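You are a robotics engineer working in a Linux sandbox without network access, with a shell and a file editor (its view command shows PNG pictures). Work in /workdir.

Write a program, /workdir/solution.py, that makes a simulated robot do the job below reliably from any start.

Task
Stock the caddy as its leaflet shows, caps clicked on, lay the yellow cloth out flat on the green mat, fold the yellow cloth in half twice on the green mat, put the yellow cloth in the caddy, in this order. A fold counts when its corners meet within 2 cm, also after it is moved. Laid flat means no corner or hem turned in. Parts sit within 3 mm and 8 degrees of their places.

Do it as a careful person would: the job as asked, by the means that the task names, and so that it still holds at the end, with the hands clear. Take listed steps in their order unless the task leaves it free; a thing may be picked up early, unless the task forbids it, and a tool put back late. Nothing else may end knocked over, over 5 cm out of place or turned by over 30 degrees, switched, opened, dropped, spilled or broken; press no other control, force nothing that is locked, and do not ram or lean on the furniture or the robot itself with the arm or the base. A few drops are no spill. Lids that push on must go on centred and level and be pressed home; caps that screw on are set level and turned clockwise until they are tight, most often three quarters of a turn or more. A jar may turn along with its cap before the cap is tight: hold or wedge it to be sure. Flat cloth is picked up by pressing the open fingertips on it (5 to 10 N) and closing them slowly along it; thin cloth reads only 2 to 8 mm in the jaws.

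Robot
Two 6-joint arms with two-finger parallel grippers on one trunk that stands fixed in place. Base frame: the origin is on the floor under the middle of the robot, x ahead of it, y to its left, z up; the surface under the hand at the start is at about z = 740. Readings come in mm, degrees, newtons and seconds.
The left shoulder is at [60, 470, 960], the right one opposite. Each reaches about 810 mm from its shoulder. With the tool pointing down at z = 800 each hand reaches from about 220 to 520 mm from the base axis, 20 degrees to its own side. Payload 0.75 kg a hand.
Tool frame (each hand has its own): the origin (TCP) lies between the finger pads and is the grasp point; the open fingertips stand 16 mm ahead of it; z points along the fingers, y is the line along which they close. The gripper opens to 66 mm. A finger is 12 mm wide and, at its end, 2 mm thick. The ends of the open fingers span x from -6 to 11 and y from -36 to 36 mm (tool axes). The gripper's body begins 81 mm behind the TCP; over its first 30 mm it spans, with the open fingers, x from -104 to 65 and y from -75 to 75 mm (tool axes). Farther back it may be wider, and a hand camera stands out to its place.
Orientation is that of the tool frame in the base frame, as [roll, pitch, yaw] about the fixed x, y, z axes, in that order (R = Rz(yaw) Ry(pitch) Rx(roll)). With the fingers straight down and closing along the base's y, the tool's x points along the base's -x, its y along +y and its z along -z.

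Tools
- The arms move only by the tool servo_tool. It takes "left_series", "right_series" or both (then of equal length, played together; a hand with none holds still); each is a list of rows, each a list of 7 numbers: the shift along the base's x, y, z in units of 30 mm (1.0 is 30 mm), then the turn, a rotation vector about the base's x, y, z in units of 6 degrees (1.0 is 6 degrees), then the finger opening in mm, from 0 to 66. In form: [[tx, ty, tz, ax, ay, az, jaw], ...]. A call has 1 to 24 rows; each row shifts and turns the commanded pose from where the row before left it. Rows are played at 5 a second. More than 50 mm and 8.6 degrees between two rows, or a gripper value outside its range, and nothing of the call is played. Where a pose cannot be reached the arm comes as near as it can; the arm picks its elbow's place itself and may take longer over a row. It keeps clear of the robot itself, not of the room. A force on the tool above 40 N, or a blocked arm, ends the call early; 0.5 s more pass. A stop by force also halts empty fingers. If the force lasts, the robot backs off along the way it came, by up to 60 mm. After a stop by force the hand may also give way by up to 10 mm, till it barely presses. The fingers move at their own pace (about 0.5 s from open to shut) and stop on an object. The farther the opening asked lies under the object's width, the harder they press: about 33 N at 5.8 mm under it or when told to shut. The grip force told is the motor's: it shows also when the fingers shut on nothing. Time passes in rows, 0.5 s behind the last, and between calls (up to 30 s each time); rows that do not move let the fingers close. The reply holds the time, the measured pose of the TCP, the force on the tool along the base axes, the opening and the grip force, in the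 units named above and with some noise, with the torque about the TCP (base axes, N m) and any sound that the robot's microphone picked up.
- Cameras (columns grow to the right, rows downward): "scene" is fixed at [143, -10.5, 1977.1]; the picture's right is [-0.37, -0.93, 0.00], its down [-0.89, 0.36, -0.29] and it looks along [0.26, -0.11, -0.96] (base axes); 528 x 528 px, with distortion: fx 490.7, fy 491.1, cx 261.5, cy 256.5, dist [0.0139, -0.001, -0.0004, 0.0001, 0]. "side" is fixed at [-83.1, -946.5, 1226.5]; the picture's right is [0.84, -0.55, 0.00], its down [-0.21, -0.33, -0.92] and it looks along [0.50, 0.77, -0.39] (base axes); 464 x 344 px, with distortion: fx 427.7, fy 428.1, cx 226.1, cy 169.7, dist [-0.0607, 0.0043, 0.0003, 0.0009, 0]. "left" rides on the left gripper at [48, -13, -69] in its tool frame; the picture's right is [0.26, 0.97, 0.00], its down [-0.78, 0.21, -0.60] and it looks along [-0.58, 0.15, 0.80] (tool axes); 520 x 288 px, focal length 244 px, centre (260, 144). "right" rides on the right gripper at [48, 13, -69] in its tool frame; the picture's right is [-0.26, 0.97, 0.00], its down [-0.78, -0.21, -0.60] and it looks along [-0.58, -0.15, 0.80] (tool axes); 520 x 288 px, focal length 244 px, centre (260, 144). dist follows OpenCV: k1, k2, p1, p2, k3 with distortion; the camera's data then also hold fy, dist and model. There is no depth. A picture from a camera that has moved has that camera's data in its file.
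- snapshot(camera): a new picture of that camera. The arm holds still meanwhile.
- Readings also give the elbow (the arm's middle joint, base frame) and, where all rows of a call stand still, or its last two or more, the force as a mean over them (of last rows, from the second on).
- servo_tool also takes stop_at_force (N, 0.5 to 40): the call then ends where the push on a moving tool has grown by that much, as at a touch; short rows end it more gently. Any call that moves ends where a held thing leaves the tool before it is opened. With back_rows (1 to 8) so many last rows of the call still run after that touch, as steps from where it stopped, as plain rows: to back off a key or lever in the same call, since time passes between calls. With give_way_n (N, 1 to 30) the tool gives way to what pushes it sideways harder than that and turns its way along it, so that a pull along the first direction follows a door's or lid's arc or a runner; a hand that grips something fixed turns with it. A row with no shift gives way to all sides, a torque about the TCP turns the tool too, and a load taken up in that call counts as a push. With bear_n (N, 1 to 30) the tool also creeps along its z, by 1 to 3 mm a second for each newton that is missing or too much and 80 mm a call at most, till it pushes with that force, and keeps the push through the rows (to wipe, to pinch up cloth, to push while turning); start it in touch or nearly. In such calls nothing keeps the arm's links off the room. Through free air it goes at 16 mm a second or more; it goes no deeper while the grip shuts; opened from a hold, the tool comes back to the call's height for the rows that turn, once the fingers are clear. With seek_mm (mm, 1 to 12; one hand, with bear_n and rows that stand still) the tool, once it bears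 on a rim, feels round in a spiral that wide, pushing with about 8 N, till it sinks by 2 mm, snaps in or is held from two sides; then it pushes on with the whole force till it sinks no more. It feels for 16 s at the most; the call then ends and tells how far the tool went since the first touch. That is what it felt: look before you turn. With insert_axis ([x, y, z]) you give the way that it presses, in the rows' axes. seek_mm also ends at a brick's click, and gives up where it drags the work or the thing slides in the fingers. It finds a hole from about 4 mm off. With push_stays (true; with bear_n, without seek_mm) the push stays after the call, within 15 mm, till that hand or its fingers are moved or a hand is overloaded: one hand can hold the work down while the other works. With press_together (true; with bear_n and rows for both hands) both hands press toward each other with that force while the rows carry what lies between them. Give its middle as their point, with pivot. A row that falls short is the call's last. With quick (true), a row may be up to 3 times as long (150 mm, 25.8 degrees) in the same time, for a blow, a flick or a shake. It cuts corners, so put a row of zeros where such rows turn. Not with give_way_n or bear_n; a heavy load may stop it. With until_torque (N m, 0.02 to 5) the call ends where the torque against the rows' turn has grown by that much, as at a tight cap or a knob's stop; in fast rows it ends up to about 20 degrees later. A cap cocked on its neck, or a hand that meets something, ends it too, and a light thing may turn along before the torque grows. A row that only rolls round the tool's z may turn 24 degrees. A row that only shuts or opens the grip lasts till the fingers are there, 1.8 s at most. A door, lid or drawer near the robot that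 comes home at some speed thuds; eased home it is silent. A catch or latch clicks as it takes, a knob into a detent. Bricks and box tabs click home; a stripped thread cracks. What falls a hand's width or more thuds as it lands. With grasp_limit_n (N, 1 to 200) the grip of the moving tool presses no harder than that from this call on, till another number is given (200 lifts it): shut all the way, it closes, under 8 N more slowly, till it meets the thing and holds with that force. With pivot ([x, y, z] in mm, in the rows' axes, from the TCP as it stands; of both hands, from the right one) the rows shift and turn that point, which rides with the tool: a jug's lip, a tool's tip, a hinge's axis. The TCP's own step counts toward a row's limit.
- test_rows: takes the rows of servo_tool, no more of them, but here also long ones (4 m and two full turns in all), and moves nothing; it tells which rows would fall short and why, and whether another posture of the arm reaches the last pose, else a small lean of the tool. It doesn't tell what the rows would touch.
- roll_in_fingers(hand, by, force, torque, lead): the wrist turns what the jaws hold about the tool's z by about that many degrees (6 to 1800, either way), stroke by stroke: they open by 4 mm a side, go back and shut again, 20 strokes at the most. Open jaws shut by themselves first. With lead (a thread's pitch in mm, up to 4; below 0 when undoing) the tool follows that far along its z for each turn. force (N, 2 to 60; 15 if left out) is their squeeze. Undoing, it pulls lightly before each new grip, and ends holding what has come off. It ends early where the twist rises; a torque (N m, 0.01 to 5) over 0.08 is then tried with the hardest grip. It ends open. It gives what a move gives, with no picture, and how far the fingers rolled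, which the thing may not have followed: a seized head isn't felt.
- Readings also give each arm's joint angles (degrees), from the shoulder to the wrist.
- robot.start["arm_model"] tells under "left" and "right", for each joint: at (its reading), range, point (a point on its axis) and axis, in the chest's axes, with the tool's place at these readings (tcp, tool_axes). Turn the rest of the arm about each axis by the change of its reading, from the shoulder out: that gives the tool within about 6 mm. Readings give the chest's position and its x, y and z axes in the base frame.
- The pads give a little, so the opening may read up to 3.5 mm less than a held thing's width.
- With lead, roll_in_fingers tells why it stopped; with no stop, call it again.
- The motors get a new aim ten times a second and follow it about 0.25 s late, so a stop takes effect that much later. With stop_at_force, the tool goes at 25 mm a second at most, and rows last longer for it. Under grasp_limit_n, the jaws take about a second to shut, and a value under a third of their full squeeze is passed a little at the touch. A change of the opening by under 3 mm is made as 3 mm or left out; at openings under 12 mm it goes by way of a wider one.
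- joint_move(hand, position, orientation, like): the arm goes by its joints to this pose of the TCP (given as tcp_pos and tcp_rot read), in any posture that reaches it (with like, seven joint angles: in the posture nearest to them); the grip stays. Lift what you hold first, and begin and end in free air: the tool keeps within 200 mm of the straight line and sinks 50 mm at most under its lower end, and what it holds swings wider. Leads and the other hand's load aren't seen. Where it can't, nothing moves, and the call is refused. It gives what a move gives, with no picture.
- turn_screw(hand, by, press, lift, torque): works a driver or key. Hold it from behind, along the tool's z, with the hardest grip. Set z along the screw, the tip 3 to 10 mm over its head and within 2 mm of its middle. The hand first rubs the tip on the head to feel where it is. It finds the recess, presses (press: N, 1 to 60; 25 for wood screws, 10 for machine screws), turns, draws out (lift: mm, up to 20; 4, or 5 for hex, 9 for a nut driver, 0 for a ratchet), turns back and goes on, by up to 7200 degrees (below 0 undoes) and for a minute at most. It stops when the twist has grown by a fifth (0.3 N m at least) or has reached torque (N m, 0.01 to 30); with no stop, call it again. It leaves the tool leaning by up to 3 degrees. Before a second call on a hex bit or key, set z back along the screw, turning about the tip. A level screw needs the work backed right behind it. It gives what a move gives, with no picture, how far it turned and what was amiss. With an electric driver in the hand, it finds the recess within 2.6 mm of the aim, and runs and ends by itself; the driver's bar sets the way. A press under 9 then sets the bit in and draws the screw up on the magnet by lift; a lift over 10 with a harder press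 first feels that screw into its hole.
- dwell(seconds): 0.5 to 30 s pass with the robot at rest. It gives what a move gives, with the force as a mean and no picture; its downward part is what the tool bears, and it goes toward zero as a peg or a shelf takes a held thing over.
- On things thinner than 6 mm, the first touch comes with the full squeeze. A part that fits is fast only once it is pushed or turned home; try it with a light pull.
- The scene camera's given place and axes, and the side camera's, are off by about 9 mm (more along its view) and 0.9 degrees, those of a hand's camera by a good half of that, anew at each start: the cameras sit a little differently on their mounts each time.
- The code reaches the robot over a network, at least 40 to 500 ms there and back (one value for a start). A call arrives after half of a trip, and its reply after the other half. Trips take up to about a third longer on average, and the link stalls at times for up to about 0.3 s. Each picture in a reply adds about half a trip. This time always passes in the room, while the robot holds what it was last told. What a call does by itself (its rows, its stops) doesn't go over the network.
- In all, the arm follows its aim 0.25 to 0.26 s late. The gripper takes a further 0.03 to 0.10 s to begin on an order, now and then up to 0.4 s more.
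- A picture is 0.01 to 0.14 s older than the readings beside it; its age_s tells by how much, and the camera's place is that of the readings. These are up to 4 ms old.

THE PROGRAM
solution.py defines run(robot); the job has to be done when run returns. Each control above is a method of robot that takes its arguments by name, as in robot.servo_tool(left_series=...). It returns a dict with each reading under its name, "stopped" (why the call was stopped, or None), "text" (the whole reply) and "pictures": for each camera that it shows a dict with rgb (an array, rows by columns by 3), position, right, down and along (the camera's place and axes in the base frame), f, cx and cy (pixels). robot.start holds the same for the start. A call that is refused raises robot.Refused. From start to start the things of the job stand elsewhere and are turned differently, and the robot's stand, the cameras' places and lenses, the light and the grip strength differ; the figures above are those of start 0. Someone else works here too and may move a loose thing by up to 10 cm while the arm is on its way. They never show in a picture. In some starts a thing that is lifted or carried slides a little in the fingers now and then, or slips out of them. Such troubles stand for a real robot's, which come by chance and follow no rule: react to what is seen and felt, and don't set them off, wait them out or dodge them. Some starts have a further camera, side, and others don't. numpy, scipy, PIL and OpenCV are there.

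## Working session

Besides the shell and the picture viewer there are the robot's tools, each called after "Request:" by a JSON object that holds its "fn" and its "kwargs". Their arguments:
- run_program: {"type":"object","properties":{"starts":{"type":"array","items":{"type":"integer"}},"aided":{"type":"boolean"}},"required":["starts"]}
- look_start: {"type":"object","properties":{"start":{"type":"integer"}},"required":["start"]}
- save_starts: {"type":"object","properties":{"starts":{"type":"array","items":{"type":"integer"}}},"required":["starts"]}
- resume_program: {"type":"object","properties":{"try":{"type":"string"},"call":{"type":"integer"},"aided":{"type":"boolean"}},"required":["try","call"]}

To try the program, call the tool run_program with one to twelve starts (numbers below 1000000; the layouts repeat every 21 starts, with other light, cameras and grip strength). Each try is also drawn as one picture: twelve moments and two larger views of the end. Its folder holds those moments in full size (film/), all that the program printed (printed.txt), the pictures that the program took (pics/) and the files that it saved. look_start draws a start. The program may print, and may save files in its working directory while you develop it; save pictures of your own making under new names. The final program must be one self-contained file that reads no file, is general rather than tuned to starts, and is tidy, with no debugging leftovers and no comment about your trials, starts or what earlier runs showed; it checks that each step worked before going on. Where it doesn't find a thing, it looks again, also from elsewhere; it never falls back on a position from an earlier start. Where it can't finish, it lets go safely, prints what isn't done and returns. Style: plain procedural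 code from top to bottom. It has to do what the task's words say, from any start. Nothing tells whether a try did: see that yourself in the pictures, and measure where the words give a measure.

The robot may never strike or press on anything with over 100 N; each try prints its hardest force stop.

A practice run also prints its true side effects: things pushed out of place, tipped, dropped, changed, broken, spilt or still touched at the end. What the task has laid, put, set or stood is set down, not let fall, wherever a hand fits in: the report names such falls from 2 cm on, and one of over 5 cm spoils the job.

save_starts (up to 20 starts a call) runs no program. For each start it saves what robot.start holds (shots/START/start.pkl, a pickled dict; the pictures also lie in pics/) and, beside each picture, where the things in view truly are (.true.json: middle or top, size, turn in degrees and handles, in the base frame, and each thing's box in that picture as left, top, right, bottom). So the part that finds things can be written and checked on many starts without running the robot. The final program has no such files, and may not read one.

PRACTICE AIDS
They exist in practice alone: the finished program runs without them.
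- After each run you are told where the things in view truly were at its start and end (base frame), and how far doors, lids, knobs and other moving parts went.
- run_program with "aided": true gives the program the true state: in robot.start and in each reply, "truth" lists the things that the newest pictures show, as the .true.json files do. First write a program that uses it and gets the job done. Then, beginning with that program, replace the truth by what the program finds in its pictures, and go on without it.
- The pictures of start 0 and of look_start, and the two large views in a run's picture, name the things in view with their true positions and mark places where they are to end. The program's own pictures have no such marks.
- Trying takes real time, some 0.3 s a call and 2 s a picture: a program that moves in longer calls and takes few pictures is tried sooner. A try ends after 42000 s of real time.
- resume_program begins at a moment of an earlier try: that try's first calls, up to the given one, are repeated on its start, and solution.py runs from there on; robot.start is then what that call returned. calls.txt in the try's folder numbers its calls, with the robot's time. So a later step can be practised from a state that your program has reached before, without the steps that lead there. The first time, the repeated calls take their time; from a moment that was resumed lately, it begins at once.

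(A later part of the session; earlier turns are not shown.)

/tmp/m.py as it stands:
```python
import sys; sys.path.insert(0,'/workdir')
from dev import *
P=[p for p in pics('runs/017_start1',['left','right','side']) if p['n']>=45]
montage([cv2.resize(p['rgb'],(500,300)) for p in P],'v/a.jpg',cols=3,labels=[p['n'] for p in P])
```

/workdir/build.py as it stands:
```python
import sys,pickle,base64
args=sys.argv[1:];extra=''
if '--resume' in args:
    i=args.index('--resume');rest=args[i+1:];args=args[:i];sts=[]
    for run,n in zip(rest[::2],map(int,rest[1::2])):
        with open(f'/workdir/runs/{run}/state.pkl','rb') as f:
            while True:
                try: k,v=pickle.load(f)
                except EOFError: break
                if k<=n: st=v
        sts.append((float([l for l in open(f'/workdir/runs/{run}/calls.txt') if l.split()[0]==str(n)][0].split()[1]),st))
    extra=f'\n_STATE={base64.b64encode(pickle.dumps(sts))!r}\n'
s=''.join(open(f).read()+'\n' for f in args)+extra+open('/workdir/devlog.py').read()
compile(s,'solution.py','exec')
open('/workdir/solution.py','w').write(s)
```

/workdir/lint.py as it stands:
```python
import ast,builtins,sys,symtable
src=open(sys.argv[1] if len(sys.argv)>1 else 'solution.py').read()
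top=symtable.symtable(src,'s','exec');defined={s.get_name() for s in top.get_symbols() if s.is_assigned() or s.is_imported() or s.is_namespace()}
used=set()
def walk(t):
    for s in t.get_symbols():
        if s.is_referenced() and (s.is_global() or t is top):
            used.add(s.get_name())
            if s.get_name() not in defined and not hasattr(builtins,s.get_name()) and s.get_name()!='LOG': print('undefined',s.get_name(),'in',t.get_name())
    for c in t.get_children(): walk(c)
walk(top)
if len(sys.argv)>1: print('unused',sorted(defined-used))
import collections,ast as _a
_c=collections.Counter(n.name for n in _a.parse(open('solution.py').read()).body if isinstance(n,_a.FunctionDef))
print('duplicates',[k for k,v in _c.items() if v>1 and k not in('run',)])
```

```bash
cd /workdir && wc -l src/*.py && cat b.sh
```

```text
   264 src/calib.py
    96 src/cam.py
   317 src/cloth.py
   443 src/fold.py
   103 src/kin.py
    39 src/main.py
   175 src/motion.py
   187 src/parts.py
   457 src/stock.py
    44 src/survey.py
  2125 total
#!/bin/sh
# b.sh exp/x.py : library + experiment -> solution.py
cd /workdir; L=""; for m in kin cam motion calib survey parts stock cloth fold main; do [ -f src/$m.py ] && L="$L src/$m.py"; done
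python3 build.py $L "$@"
python3 lint.py
```

```bash
cd /workdir && cat src/fold.py
```

```text
# ---------------------------------------------------------------- spreading the cloth

TOP_OPENING = 46.0


def top_grips(hand, depth, tip, margin):
    """Pinches near a tip with both fingers well on the cloth, which take its top layer: cost, azimuth and pose of each."""
    places, grips = tip + grid(*[np.arange(-99, 100, 3)] * 2, 0), []
    for azimuth in radial(hand, tip) + np.arange(-120, 121, 15):
        ends = [side * TOP_OPENING / 2 * towards(azimuth + 90) for side in (-1, 1)]
        costs = np.linalg.norm(places - tip, axis=1) + sum(4 * np.maximum(0, margin - depth(places + end)) for end in ends)
        for lean in range(0, 41, 10):
            pose = tip_pose(places[costs.argmin()], azimuth, lean)
            grips.append((effort(hand, pose) + lean / 4 + (costs.min() - 45) / 3, azimuth, pose))
    return [grip for grip in grips if grip[0] < 100]


def tip_costs(outline, avoided):
    """The outline's tips: index, cost, and how nearly each lies at a place that is to be avoided (0 to 1)."""
    return [(i, cost + 25 * (outline[i, 0] < S["front"] + 6),
             max((ramp(np.linalg.norm((outline[i] - place)[:2]), 105, 75) for place in avoided), default=0))
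            for i, cost in tips_of(outline)]


def likely_hems(outline, area, avoided):
    """Pairs of tips, the likeliest ends of a hem first: cost and both indices.

    On a cloth that is nearly open, a short side is a hem with a fold across it, and holding that would keep the fold."""
    tips, pairs, per_mm_short = tip_costs(outline, avoided), [], 0.15 + 0.65 * ramp(area, 0.62, 0.72)
    for a, cost_a, stale_a in tips:
        for b, cost_b, stale_b in tips:
            line = outline[b] - outline[a]
            length = np.linalg.norm(line)
            if 165 < length < SIDE + 18:
                off = np.cross(np.roll(outline, -a, 0)[:(b - a) % len(outline)] - outline[a], line)[:, 2] / length
                unlike_hem = min(0.7 * off.max() - 0.15 * off.min(), 60) + per_mm_short * abs(SIDE - length)
                (least, corner), (most, _) = sorted([(cost_a, a), (cost_b, b)])
                halving = unit(outline[corner - 20] + outline[(corner + 20) % len(outline)] - 2 * outline[corner])
                diagonal = ramp(abs(halving @ line) / length, 0.88, 0.96) * ramp(least, 35, 20)
                pairs.append((unlike_hem + 1.4 * least + 0.6 * most + 40 * diagonal
                              + 60 * stale_a * stale_b + 14 * (stale_a + stale_b), a, b))
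    return sorted(pairs)


def best_pair(chart, avoided, margin):
    """Poses for both hands at the likeliest ends of a hem that they can reach, or None."""
    outline, depth, known, lowest, best = outline_of(chart), depth_map(chart), {}, 260, None
    for cost, *ends in likely_hems(outline, area_of(chart), avoided)[:10]:
        for left, right in (ends, ends[::-1]):
            along = unit(outline[right] - outline[left])
            if cost < lowest and along[1] < 0.35:
                options = []
                for (hand, side), i in zip(LEFTWARD.items(), (left, right)):
                    if (hand, i) not in known:
                        known[hand, i] = top_grips(hand, depth, outline[i], margin)
                    options.append([(grip_cost + abs(wrap(azimuth - heading(side * along))) / 6, pose)
                                    for grip_cost, azimuth, pose in known[hand, i]])
                choices = [(cost + 0.4 * (a[0] + b[0]), {"left": a[1], "right": b[1]}) for a in options[0] for b in options[1]]
                lowest, best = next((choice for choice in sorted(choices, key=lambda choice: choice[0])
                                     if choice[0] < lowest and keep_apart(choice[1])), (lowest, best))
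    dbg("  hem", round(lowest), best is not None)
    return best


def best_tip(chart, avoided):
    """The pose for the one hand that best takes a tip of the cloth."""
    outline, depth = outline_of(chart), depth_map(chart)
    options = [(cost + 30 * stale + 0.7 * grip_cost + 60 * (hand == "right"), {hand: pose})
               for i, cost, stale in tip_costs(outline, avoided) for hand in HANDS
               for grip_cost, _, pose in top_grips(hand, depth, outline[i], 18)]
    if not options:
        raise Stuck("the cloth lies out of reach")
    return min(options, key=lambda option: option[0])[1]


def take_tips(poses):
    """Pinches the cloth at these poses, once more with a hand that has missed it. True if all hold it."""
    if not touch_down(poses, 6):
        return False
    close_on_cloth(poses)
    for hand, pose in poses.items():
        if not holds(hand):
            let_go([hand], TOP_OPENING + 8, 5)
            pinch({hand: pose}, 8)
    return all(holds(hand) for hand in poses)


def trail_out(hand):
    """Lifts the cloth by the tip that one hand holds and trails it out on the mat beside the caddy."""
    tip, R = tip_of(hand), tool_pose(hand)[1]
    start = on_mat(112, max(165, -80 - S["caddy"][1]))
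    if hand == "left":
        path = [place for place, _ in trail(start + 352 * towards(81), towards(81), 320)]
    else:
        path = [start + [60, 30, 220], start + [30, 90, 35]]
    poses = [carried(hand, place, tool_frame(radial(hand, place), 0)) for place in path]
    return go(hand, carried(hand, tip + 70 * UP, R), carried(hand, at(tip, TABLE + 220), R), *poses, step=32) and holds(hand)


def laying_way(direction, half):
    """The stations that lay the cloth out along a direction, within reach and clear of the stocked caddy, or None."""
    for travel in (145, 130, 115, 100):
        for aside in int(max(281, 146 + half)) + np.arange(0, 40, 8):
            way = [line_poses(place, 0, half) for place, _ in trail(on_mat(195 + travel * direction[0], aside), direction, 250)]
            p, R = way[-1]["right"]
            if R[2, 2] < -0.68 and clearance(GRIPPER @ R.T + p) > 11:
                return way
    return None


def lay_out(middle):
    """Lifts the cloth with both hands and lays it out, the held edge first. Returns the way it went, or None."""
    line, yaw, half = held_line()
    away, shift, stations = (line - middle) @ towards(yaw) > 0, on_mat(175, 285) - line, []
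    for share in np.linspace(0, 1, 6):
        frames = {hand: blend(tool_pose(hand), (line, LEVEL_HOLD[hand]), share)[1] for hand in HANDS}
        stations.append(line_poses(line + share * shift + (60 + 270 * share**0.5) * UP, yaw * (1 - share), half, frames))
    if not carry(stations):
        return None
    stretch()
    half = held_line()[2]
    direction = towards(0 if away and half < SIDE / 2 and laying_way(towards(0), half) else 180)
    way = laying_way(direction, half)
    return direction if way and carry(way, 26) and all(holds(hand) for hand in HANDS) else None


def smooth(corners, direction):
    """Draws the cloth against a direction by the two corners on that side, which pulls out the hem opposite."""
    pair = sorted(sorted(corners, key=lambda corner: corner @ direction)[:2], key=lambda corner: -corner[1])
    across, strokes = unit(pair[0] - pair[1]), {}
    length = 55 if direction[0] < 0 else np.clip(corners[:, 0].min() - S["front"], 20, 55)
    for (hand, side), corner in zip(LEFTWARD.items(), pair):
        start = corner + 24 * direction - 22 * side * across
        strokes[hand] = start, start - length * direction + 10 * side * across
    slide(strokes)


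def corner_tips(outline, corners):
    """The outline's points that stick out farthest towards the corners, and how far each falls short of the others."""
    tips = outline[np.argmax(outline @ (corners - corners.mean(0)).T, 0)]
    spans = np.linalg.norm(tips[:, None] - tips, axis=2).sum(1)
    return tips, np.maximum((np.median(spans) - spans) / 1.7, np.linalg.norm(corners - tips, axis=1))


def rub_corner(tips, gaps):
    """Rubs the bluntest corner inwards, which rolls out what is tucked under it, and then outwards."""
    tip, gap = tips[gaps.argmax()], gaps.max()
    inward = unit(tips.mean(0) - tip)
    stroke = [tip + by * inward for by in (12, 2 * gap + 28, -10)]
    dbg("  rub", gaps.round(), tip.round())
    slide({min(HANDS, key=lambda hand: stance(hand, stroke, radial(hand, tip))): stroke}, 4)


def lift_and_lay(views, middle, chart, avoided, one_handed):
    """Takes the cloth by a hem, or else by one tip, and lays it down more open.

    Returns the places to keep off next time, and the direction in which it was laid if both hands did so."""
    poses = not one_handed and best_pair(chart, avoided, 12 if area_of(chart) > 0.56 else 16) or best_tip(chart, avoided)
    dbg("  grips", [(h, (p + R @ FINGERTIP).round()[:2], round(heading(np.cross(R[:, 1], UP)))) for h, (p, R) in poses.items()])
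    swing({hand: PARKED[hand] for hand in HANDS if hand not in poses})
    if not hover(poses, TOP_OPENING):
        return avoided + [pose[0] for pose in poses.values()], None
    if has_moved(views, middle, poses):
        return [], None
    if not take_tips(poses):
        missed = [pose[0] for hand, pose in poses.items() if not holds(hand)]
        let_go(poses)
        return avoided + missed, None
    direction = lay_out(middle) if len(poses) == 2 else None
    if direction is None and not (len(poses) == 1 and trail_out(*poses)):
        dbg("fold: dropped", [reading(h, "gripper_width") for h in HANDS])
        set_down(poses)
        return [], None
    held = [tip_of(hand) for hand in poses]
    let_go(poses)
    return held, direction


def out_of_square(corners):
    return abs(np.linalg.norm(corners[0] - corners[2]) - np.linalg.norm(corners[1] - corners[3]))


def over_caddy(place):
    return (np.abs(to_caddy(place)[:2]) < CADDY_HIGH[:2] + 10).all()


def take_out_of_caddy(middle):
    """Pinches the cloth where it lies in the caddy, and puts it back on the mat."""
    place = from_caddy(TRAY_MIDDLE + np.clip(to_caddy(middle) - TRAY_MIDDLE, -55, 55) * [1, 1, 0]) + 8 * UP
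    poses = {"right": tip_pose(place, S["caddy"][2], 10)}
    swing({"left": PARKED["left"]})
    if hover(poses, OPEN) and pinch(poses):
        go("right", shifted(tool_pose("right"), 230 * UP))
        trail_out("right")
    set_down(poses)


def spread_cloth():
    """Lays the cloth out flat. Returns its corners, with the views that show them."""
    avoided, direction, strokes, rubs, misses, near_misses = S.pop("spine", []), None, 0, 0, 0, 0
    for attempt in range(60):
        views, middle = find_cloth()
        chart = cloth_chart(views, middle, FLAT)
        area, outline = area_of(chart), outline_of(chart)
        corners, flaw = rectangle_of(outline)
        tips, gaps = corner_tips(outline, corners)
        shortfall, leeway = SIDE - sides_of(corners).min(), np.interp(near_misses, (0, 4, 14, 30), (0, 4, 4, 14))
        report("see %d" % attempt); dbg("  area", round(area, 2), "flaw", round(flaw, 1), sides_of(corners).round(), sides_of(tips).min().round(), gaps.round())
        square = sides_of(tips).min() > SIDE - 11 - leeway and out_of_square(corners) < 20 + leeway
        if square and flaw < 7.5 + 1.4 * leeway and np.abs(middle - on_mat(185, 285)).max() < 75:
            return corners, views
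        if LOG.t > S["until"]: break
        near_misses += area > 0.94
        if area > 0.9 and shortfall < 12 and gaps.max() > 8 and rubs < 2 and (strokes or direction is None):
            rub_corner(tips, gaps)
            rubs += 1
        elif direction is not None and shortfall < 80 and area > (0.7, 0.88, 0.88, 2)[strokes]:
            smooth(corners, direction * (-1)**strokes)
            strokes += 1
        elif over_caddy(middle):
            take_out_of_caddy(middle)
        else:
            misses = 0 if area > 0.58 else misses + 1
            chart = chart if area > 0.78 else cloth_chart(views, middle, HEAPED)
            heaped = area < 0.4 and not avoided
            avoided, direction = lift_and_lay(views, middle, chart, avoided, heaped or misses % 7 == 6)
            strokes = rubs = 0
    raise Stuck("the cloth could not be laid out flat")


# ---------------------------------------------------------------- folding the cloth and putting it away

END_OPENING, SCOOP_OPENING = 56.0, 36.0


def side_of(corners, azimuth):
    """The middle of the side that faces an azimuth, and the direction from there into the cloth."""
    middles = (corners + np.roll(corners, -1, 0)) / 2
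    i = np.argmax(middles @ towards(azimuth))
    return middles[i], unit(middles[i - 2] - middles[i])


def into_caddy(view):
    """The view with the caddy's walls left out, and with its pale floor standing in for the mat."""
    feet = from_caddy(np.array([[-1, -1, 0], [1, -1, 0], [1, 1, 0], [-1, 1, 0]]) * (CADDY_HIGH - 2))
    walls = [np.vstack([ends, ends + CADDY_HIGH[2] * UP]) for ends in np.stack([feet, np.roll(feet, 1, 0)], 1)]
    return dict(blanked(view, walls, 2), maps={"mat": colour_map(view, "pale")})


def see_folded(folds):
    """Looks at the cloth. Returns its corners and the views if it lies folded so many times with its edges flush."""
    views, middle = find_cloth()
    height = 2 + 4 * folds
    if over_caddy(middle):
        views, height = [into_caddy(view) for view in views], height + TRAY_MIDDLE[2]
    corners, flaw = rectangle_of(outline_of(cloth_chart(views, middle, (height,))))
    sides = np.sort(sides_of(corners)) - SIDE / np.array([2, 2, folds, folds])
    report("FOLD%d" % folds); dbg("  area", 0, "flaw", round(flaw, 1), sides_of(corners).round(), corners[:, :2].round().tolist())
    slack = S["slack"][folds]
    if folds == 1:
        flush = flaw < 9 + slack and -4.5 - slack < sides.min() and sides[1] < 6 + slack and sides[3] < 11 + slack
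    else:
        flush = flaw < 11 + slack and -12 - slack < sides.min() and sides.max() < 12 + slack
    return (corners, views) if flush else None


def ready(poses, opening, corners, views):
    """Brings these hands over their poses. True if they have got there and the cloth still lies where it was seen."""
    swing({hand: PARKED[hand] for hand in HANDS if hand not in poses})
    return hover(poses, opening) and not has_moved(views, corners.mean(0), poses)


def fold_first(corners, views):
    """Pinches the middles of both side hems, so that the halves hang together, and lays them down. True if laid."""
    poses = {}
    for hand, side in LEFTWARD.items():
        edge, inward = side_of(corners, 90 * side)
        place = edge + 14 * inward + 1.5 * towards(0)
        poses[hand] = tip_pose(place, heading(inward), stance(hand, [place], heading(inward))[1])
    if not ready(poses, PINCH_OPENING, corners, views):
        return False
    if not pinch(poses):
        let_go(HANDS)
        return False
    line, yaw, half = held_line()
    end = at([S["front"] + 48, max(0.4 * S["front"] + 16, S["caddy"][1] + 290)], TABLE)
    way = [line_poses(place, 0, half + 1, {hand: turn([0, -tilt, 0]) @ LEVEL_HOLD[hand] for hand in HANDS})
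           for place, tilt in trail(end, towards(180), 125, 20, 70)]
    level = {hand: turn(yaw * UP) @ LEVEL_HOLD[hand] for hand in HANDS}
    laid = (carry([line_poses(line + height * UP, yaw, half + 1, level) for height in (80, 165)] + way[:1], 24)
            and carry(way[1:], 20) and all(holds(hand) for hand in HANDS))
    shots()
    if laid:
        S["spine"] = [tip_of(hand) for hand in HANDS]
        let_go(HANDS)
    else:
        set_down(HANDS)
    return laid


def end_grip(end, along):
    """For the left hand's pinch across the middle of the strip's end: its cost, its lean and its pose.

    The inner finger stands on the cloth, and a slight tilt brings the outer one down on the mat."""
    across = np.cross(along, UP)
    place = end + 18 * along + 6 * across
    cost, lean = min((lean + effort("left", tip_pose(place, heading(across), lean)), lean) for lean in range(0, 36, 5))
    p, R = tip_pose(place + 2 * UP, heading(across), lean)
    return cost, lean, pose_with(FINGERTIP, p + R @ FINGERTIP, turn(4.5 * across) @ R)


def take_end(pose, along):
    """Pins both layers with the inner finger and sweeps their hems up against it with the outer one. True if they are held."""
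    if touch_down({"left": pose}, 2):
        shift_with_fingers("left", 20 * along - UP, np.arange(SHUT, END_OPENING - 3, 4)[::-1], grasp_limit_n=200)
        still(["left"], [SHUT] * 2)
        dbg("pinch", [("left", tip_of("left"), reading("left", "gripper_width"))])
    if not holds("left"):
        let_go(["left"])
    return holds("left")


def pat(corner, inward):
    """Presses a corner of the folded cloth flat with the left hand's open fingertips."""
    across = np.cross(inward, UP)
    poses = {"left": tip_pose(corner - 14 * inward - 47 * across + 4 * UP, heading(-inward), 0)}
    if hover(poses, OPEN):
        touch_down(poses, 6)
    lift_off(poses)


def fold_second(corners, views):
    """Takes the strip's right end by both hems and turns it over onto the left end. True if turned."""
    (end, along), far = side_of(corners, -90), side_of(corners, 90)[0]
    across = np.cross(along, UP)
    cost, lean, pose = end_grip(end, along)
    if cost > 150 or not ready({"left": pose}, END_OPENING, corners, views) or not take_end(pose, along):
        return False
    start = at(tip_of("left"), TABLE)
    goal = far - 29 * along + ((start - end) @ across + 4) * across
    report("pinched"); dbg("  lean", lean, "tip", (start - end).round(1), "end", end.round(), "far", far.round())
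    # Too much lean would bring the tilted hand in line with the forearm, where the wrist cannot follow.
    arc = [carried("left", start + share * (goal - start) + height * UP,
                   turn(-tilt * across) @ turn(max(0, lean - 8) * min(1, 3 * share) * along) @ pose[1])
           for share, height, tilt in ((0.08, 40, 10), (0.28, 72, 25), (0.5, 80, 40), (0.72, 66, 50), (0.9, 38, 50), (1, 20, 50))]
    bared = np.array([end + a * along + b * across for a in range(10, 46, 5) for b in range(-55, 56, 10)])
    both = go("left", *arc[:3], step=18) and holds("left") and shows_cloth(bared) < 0.15
    report("mid"); dbg("  left behind", shows_cloth(bared))
    if not (both and go("left", *arc[3:], step=18) and go("left", arc[-1]) and holds("left")):
        dbg("fold: back")
        go("left", *arc[2::-1], shifted(pose, 14 * UP), step=18)
        let_go(["left"])
        return False
    shots(); look("left"); report("over"); dbg("  tip", tip_of("left"), tip_of("left") - goal)
    shift_with_fingers("left", -20 * tool_pose("left")[1][:, 1], (11, 21, 31, 41))
    go("left", shifted(tool_pose("left"), 55 * along), step=12)
    lift_off(["left"])
    look("left"); report("open")
    pat(far + SIDE / 4 * across, along)
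    return True


def tilted(azimuth, tilt):
    """Fingers one above the other, tilted from straight down towards an azimuth, with the motor to the right of it."""
    return turn(tilt * towards(azimuth - 90)) @ tool_frame(azimuth - 90, 0)


def scoop(corners, views):
    """Slips the right hand's lower finger just under the folded edge and takes all four layers. True if it holds them."""
    edge, inward = side_of(corners, -90)
    lower = FINGERTIP + [0, -SCOOP_OPENING / 2, 0]
    S["askew"] = min(range(0, -33, -8), key=lambda by: -by / 3 + effort(
        "right", pose_with(lower, edge + 12 * inward, tilted(heading(inward) + by, 50))))
    R = tilted(heading(inward) + S["askew"], 50)
    poses = {"right": pose_with(lower, edge - 10 * inward, R)}
    p = poses["right"][0]
    dbg("  scoop", S["askew"], strain("right", shifted(poses["right"], 20 * inward)), wrist_span("right", poses["right"]), clearance(GRIPPER @ R.T + p))
    if clearance(GRIPPER @ R.T + p) < 4 or not ready(poses, SCOOP_OPENING, corners, views):
        return False
    if touch_down(poses, 3):
        for _ in range(2):
            p, R = tool_pose("right")
            go("right", (p + (edge + 9 * inward - p - R @ lower) * [1, 1, 0], R), step=8, push=-0.5 * UP)
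        dbg("  scooped", tool_pose("right")[0] + tool_pose("right")[1] @ lower - edge); look("right")
        if close_on_cloth(poses):
            return True
    let_go(poses)
    return False


def draw_into_caddy(views):
    """Trails the held pad over the caddy's wall and lays it on the floor inside. True if it was held to the end."""
    caddy, score = search_caddy(views[0], S["caddy"], 120)
    dbg("  caddy", caddy - S["caddy"], round(score, 2))
    if score > 0.7 and np.linalg.norm((caddy - S["caddy"])[:2]) > 14:
        S["caddy"] = caddy
    tip, azimuth = tip_of("right"), S["caddy"][2] + 90
    stations = [(tip - 25 * towards(azimuth) + 20 * UP, 50)] + [
        (from_caddy(np.array([TRAY_MIDDLE[0], y, height])), tilt)
        for y, height, tilt in ((min(to_caddy(tip)[1] - 110, 150), 72, 48), (10, 72, 42), (-25, 58, 36), (-52, 38, 30), (-64, 24, 30))]
    way = [carried("right", place, turn(-10 * towards(azimuth) * (i > 1)) @ tilted(azimuth + S["askew"], tilt))
           for i, (place, tilt) in enumerate(stations)]
    done = go("right", *way[:2], step=20)
    shots(); report("hang")
    done = done and go("right", *way[2:], step=16) and holds("right")
    shots(); report("laid"); dbg("  tip", to_caddy(tip_of("right")))
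    if done:
        let_go(["right"], 24)
    else:
        set_down(["right"])
    return done


def lies_in_caddy(corners):
    return (np.abs(to_caddy(corners) - TRAY_MIDDLE)[:, :2] < [106, 102]).all()


def put_in_caddy(corners, views):
    return lies_in_caddy(corners) or scoop(corners, views) and draw_into_caddy(views)


def again_until(step, seen, look_again):
    """Tries a step on the cloth as it was seen, and while it fails, on the cloth as it is seen anew. True if it worked."""
    for _ in range(3):
        if not seen or step(*seen):
            return bool(seen)
        seen = look_again()
    return False


def stow_cloth():
    """Lays the cloth flat, folds it twice and puts it in the caddy; begins anew if a fold turns out askew."""
    for attempt in range(5):
        S["slack"] = S["slacks"](attempt)
        if (again_until(fold_first, spread_cloth(), spread_cloth)
                and again_until(fold_second, see_folded(1), lambda: see_folded(1))
                and again_until(put_in_caddy, see_folded(2), lambda: see_folded(2))):
            seen = see_folded(2)
            if seen and lies_in_caddy(seen[0]):
                return
        dbg("fold: AGAIN")
    raise Stuck("the cloth could not be folded neatly and put in the caddy")
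```

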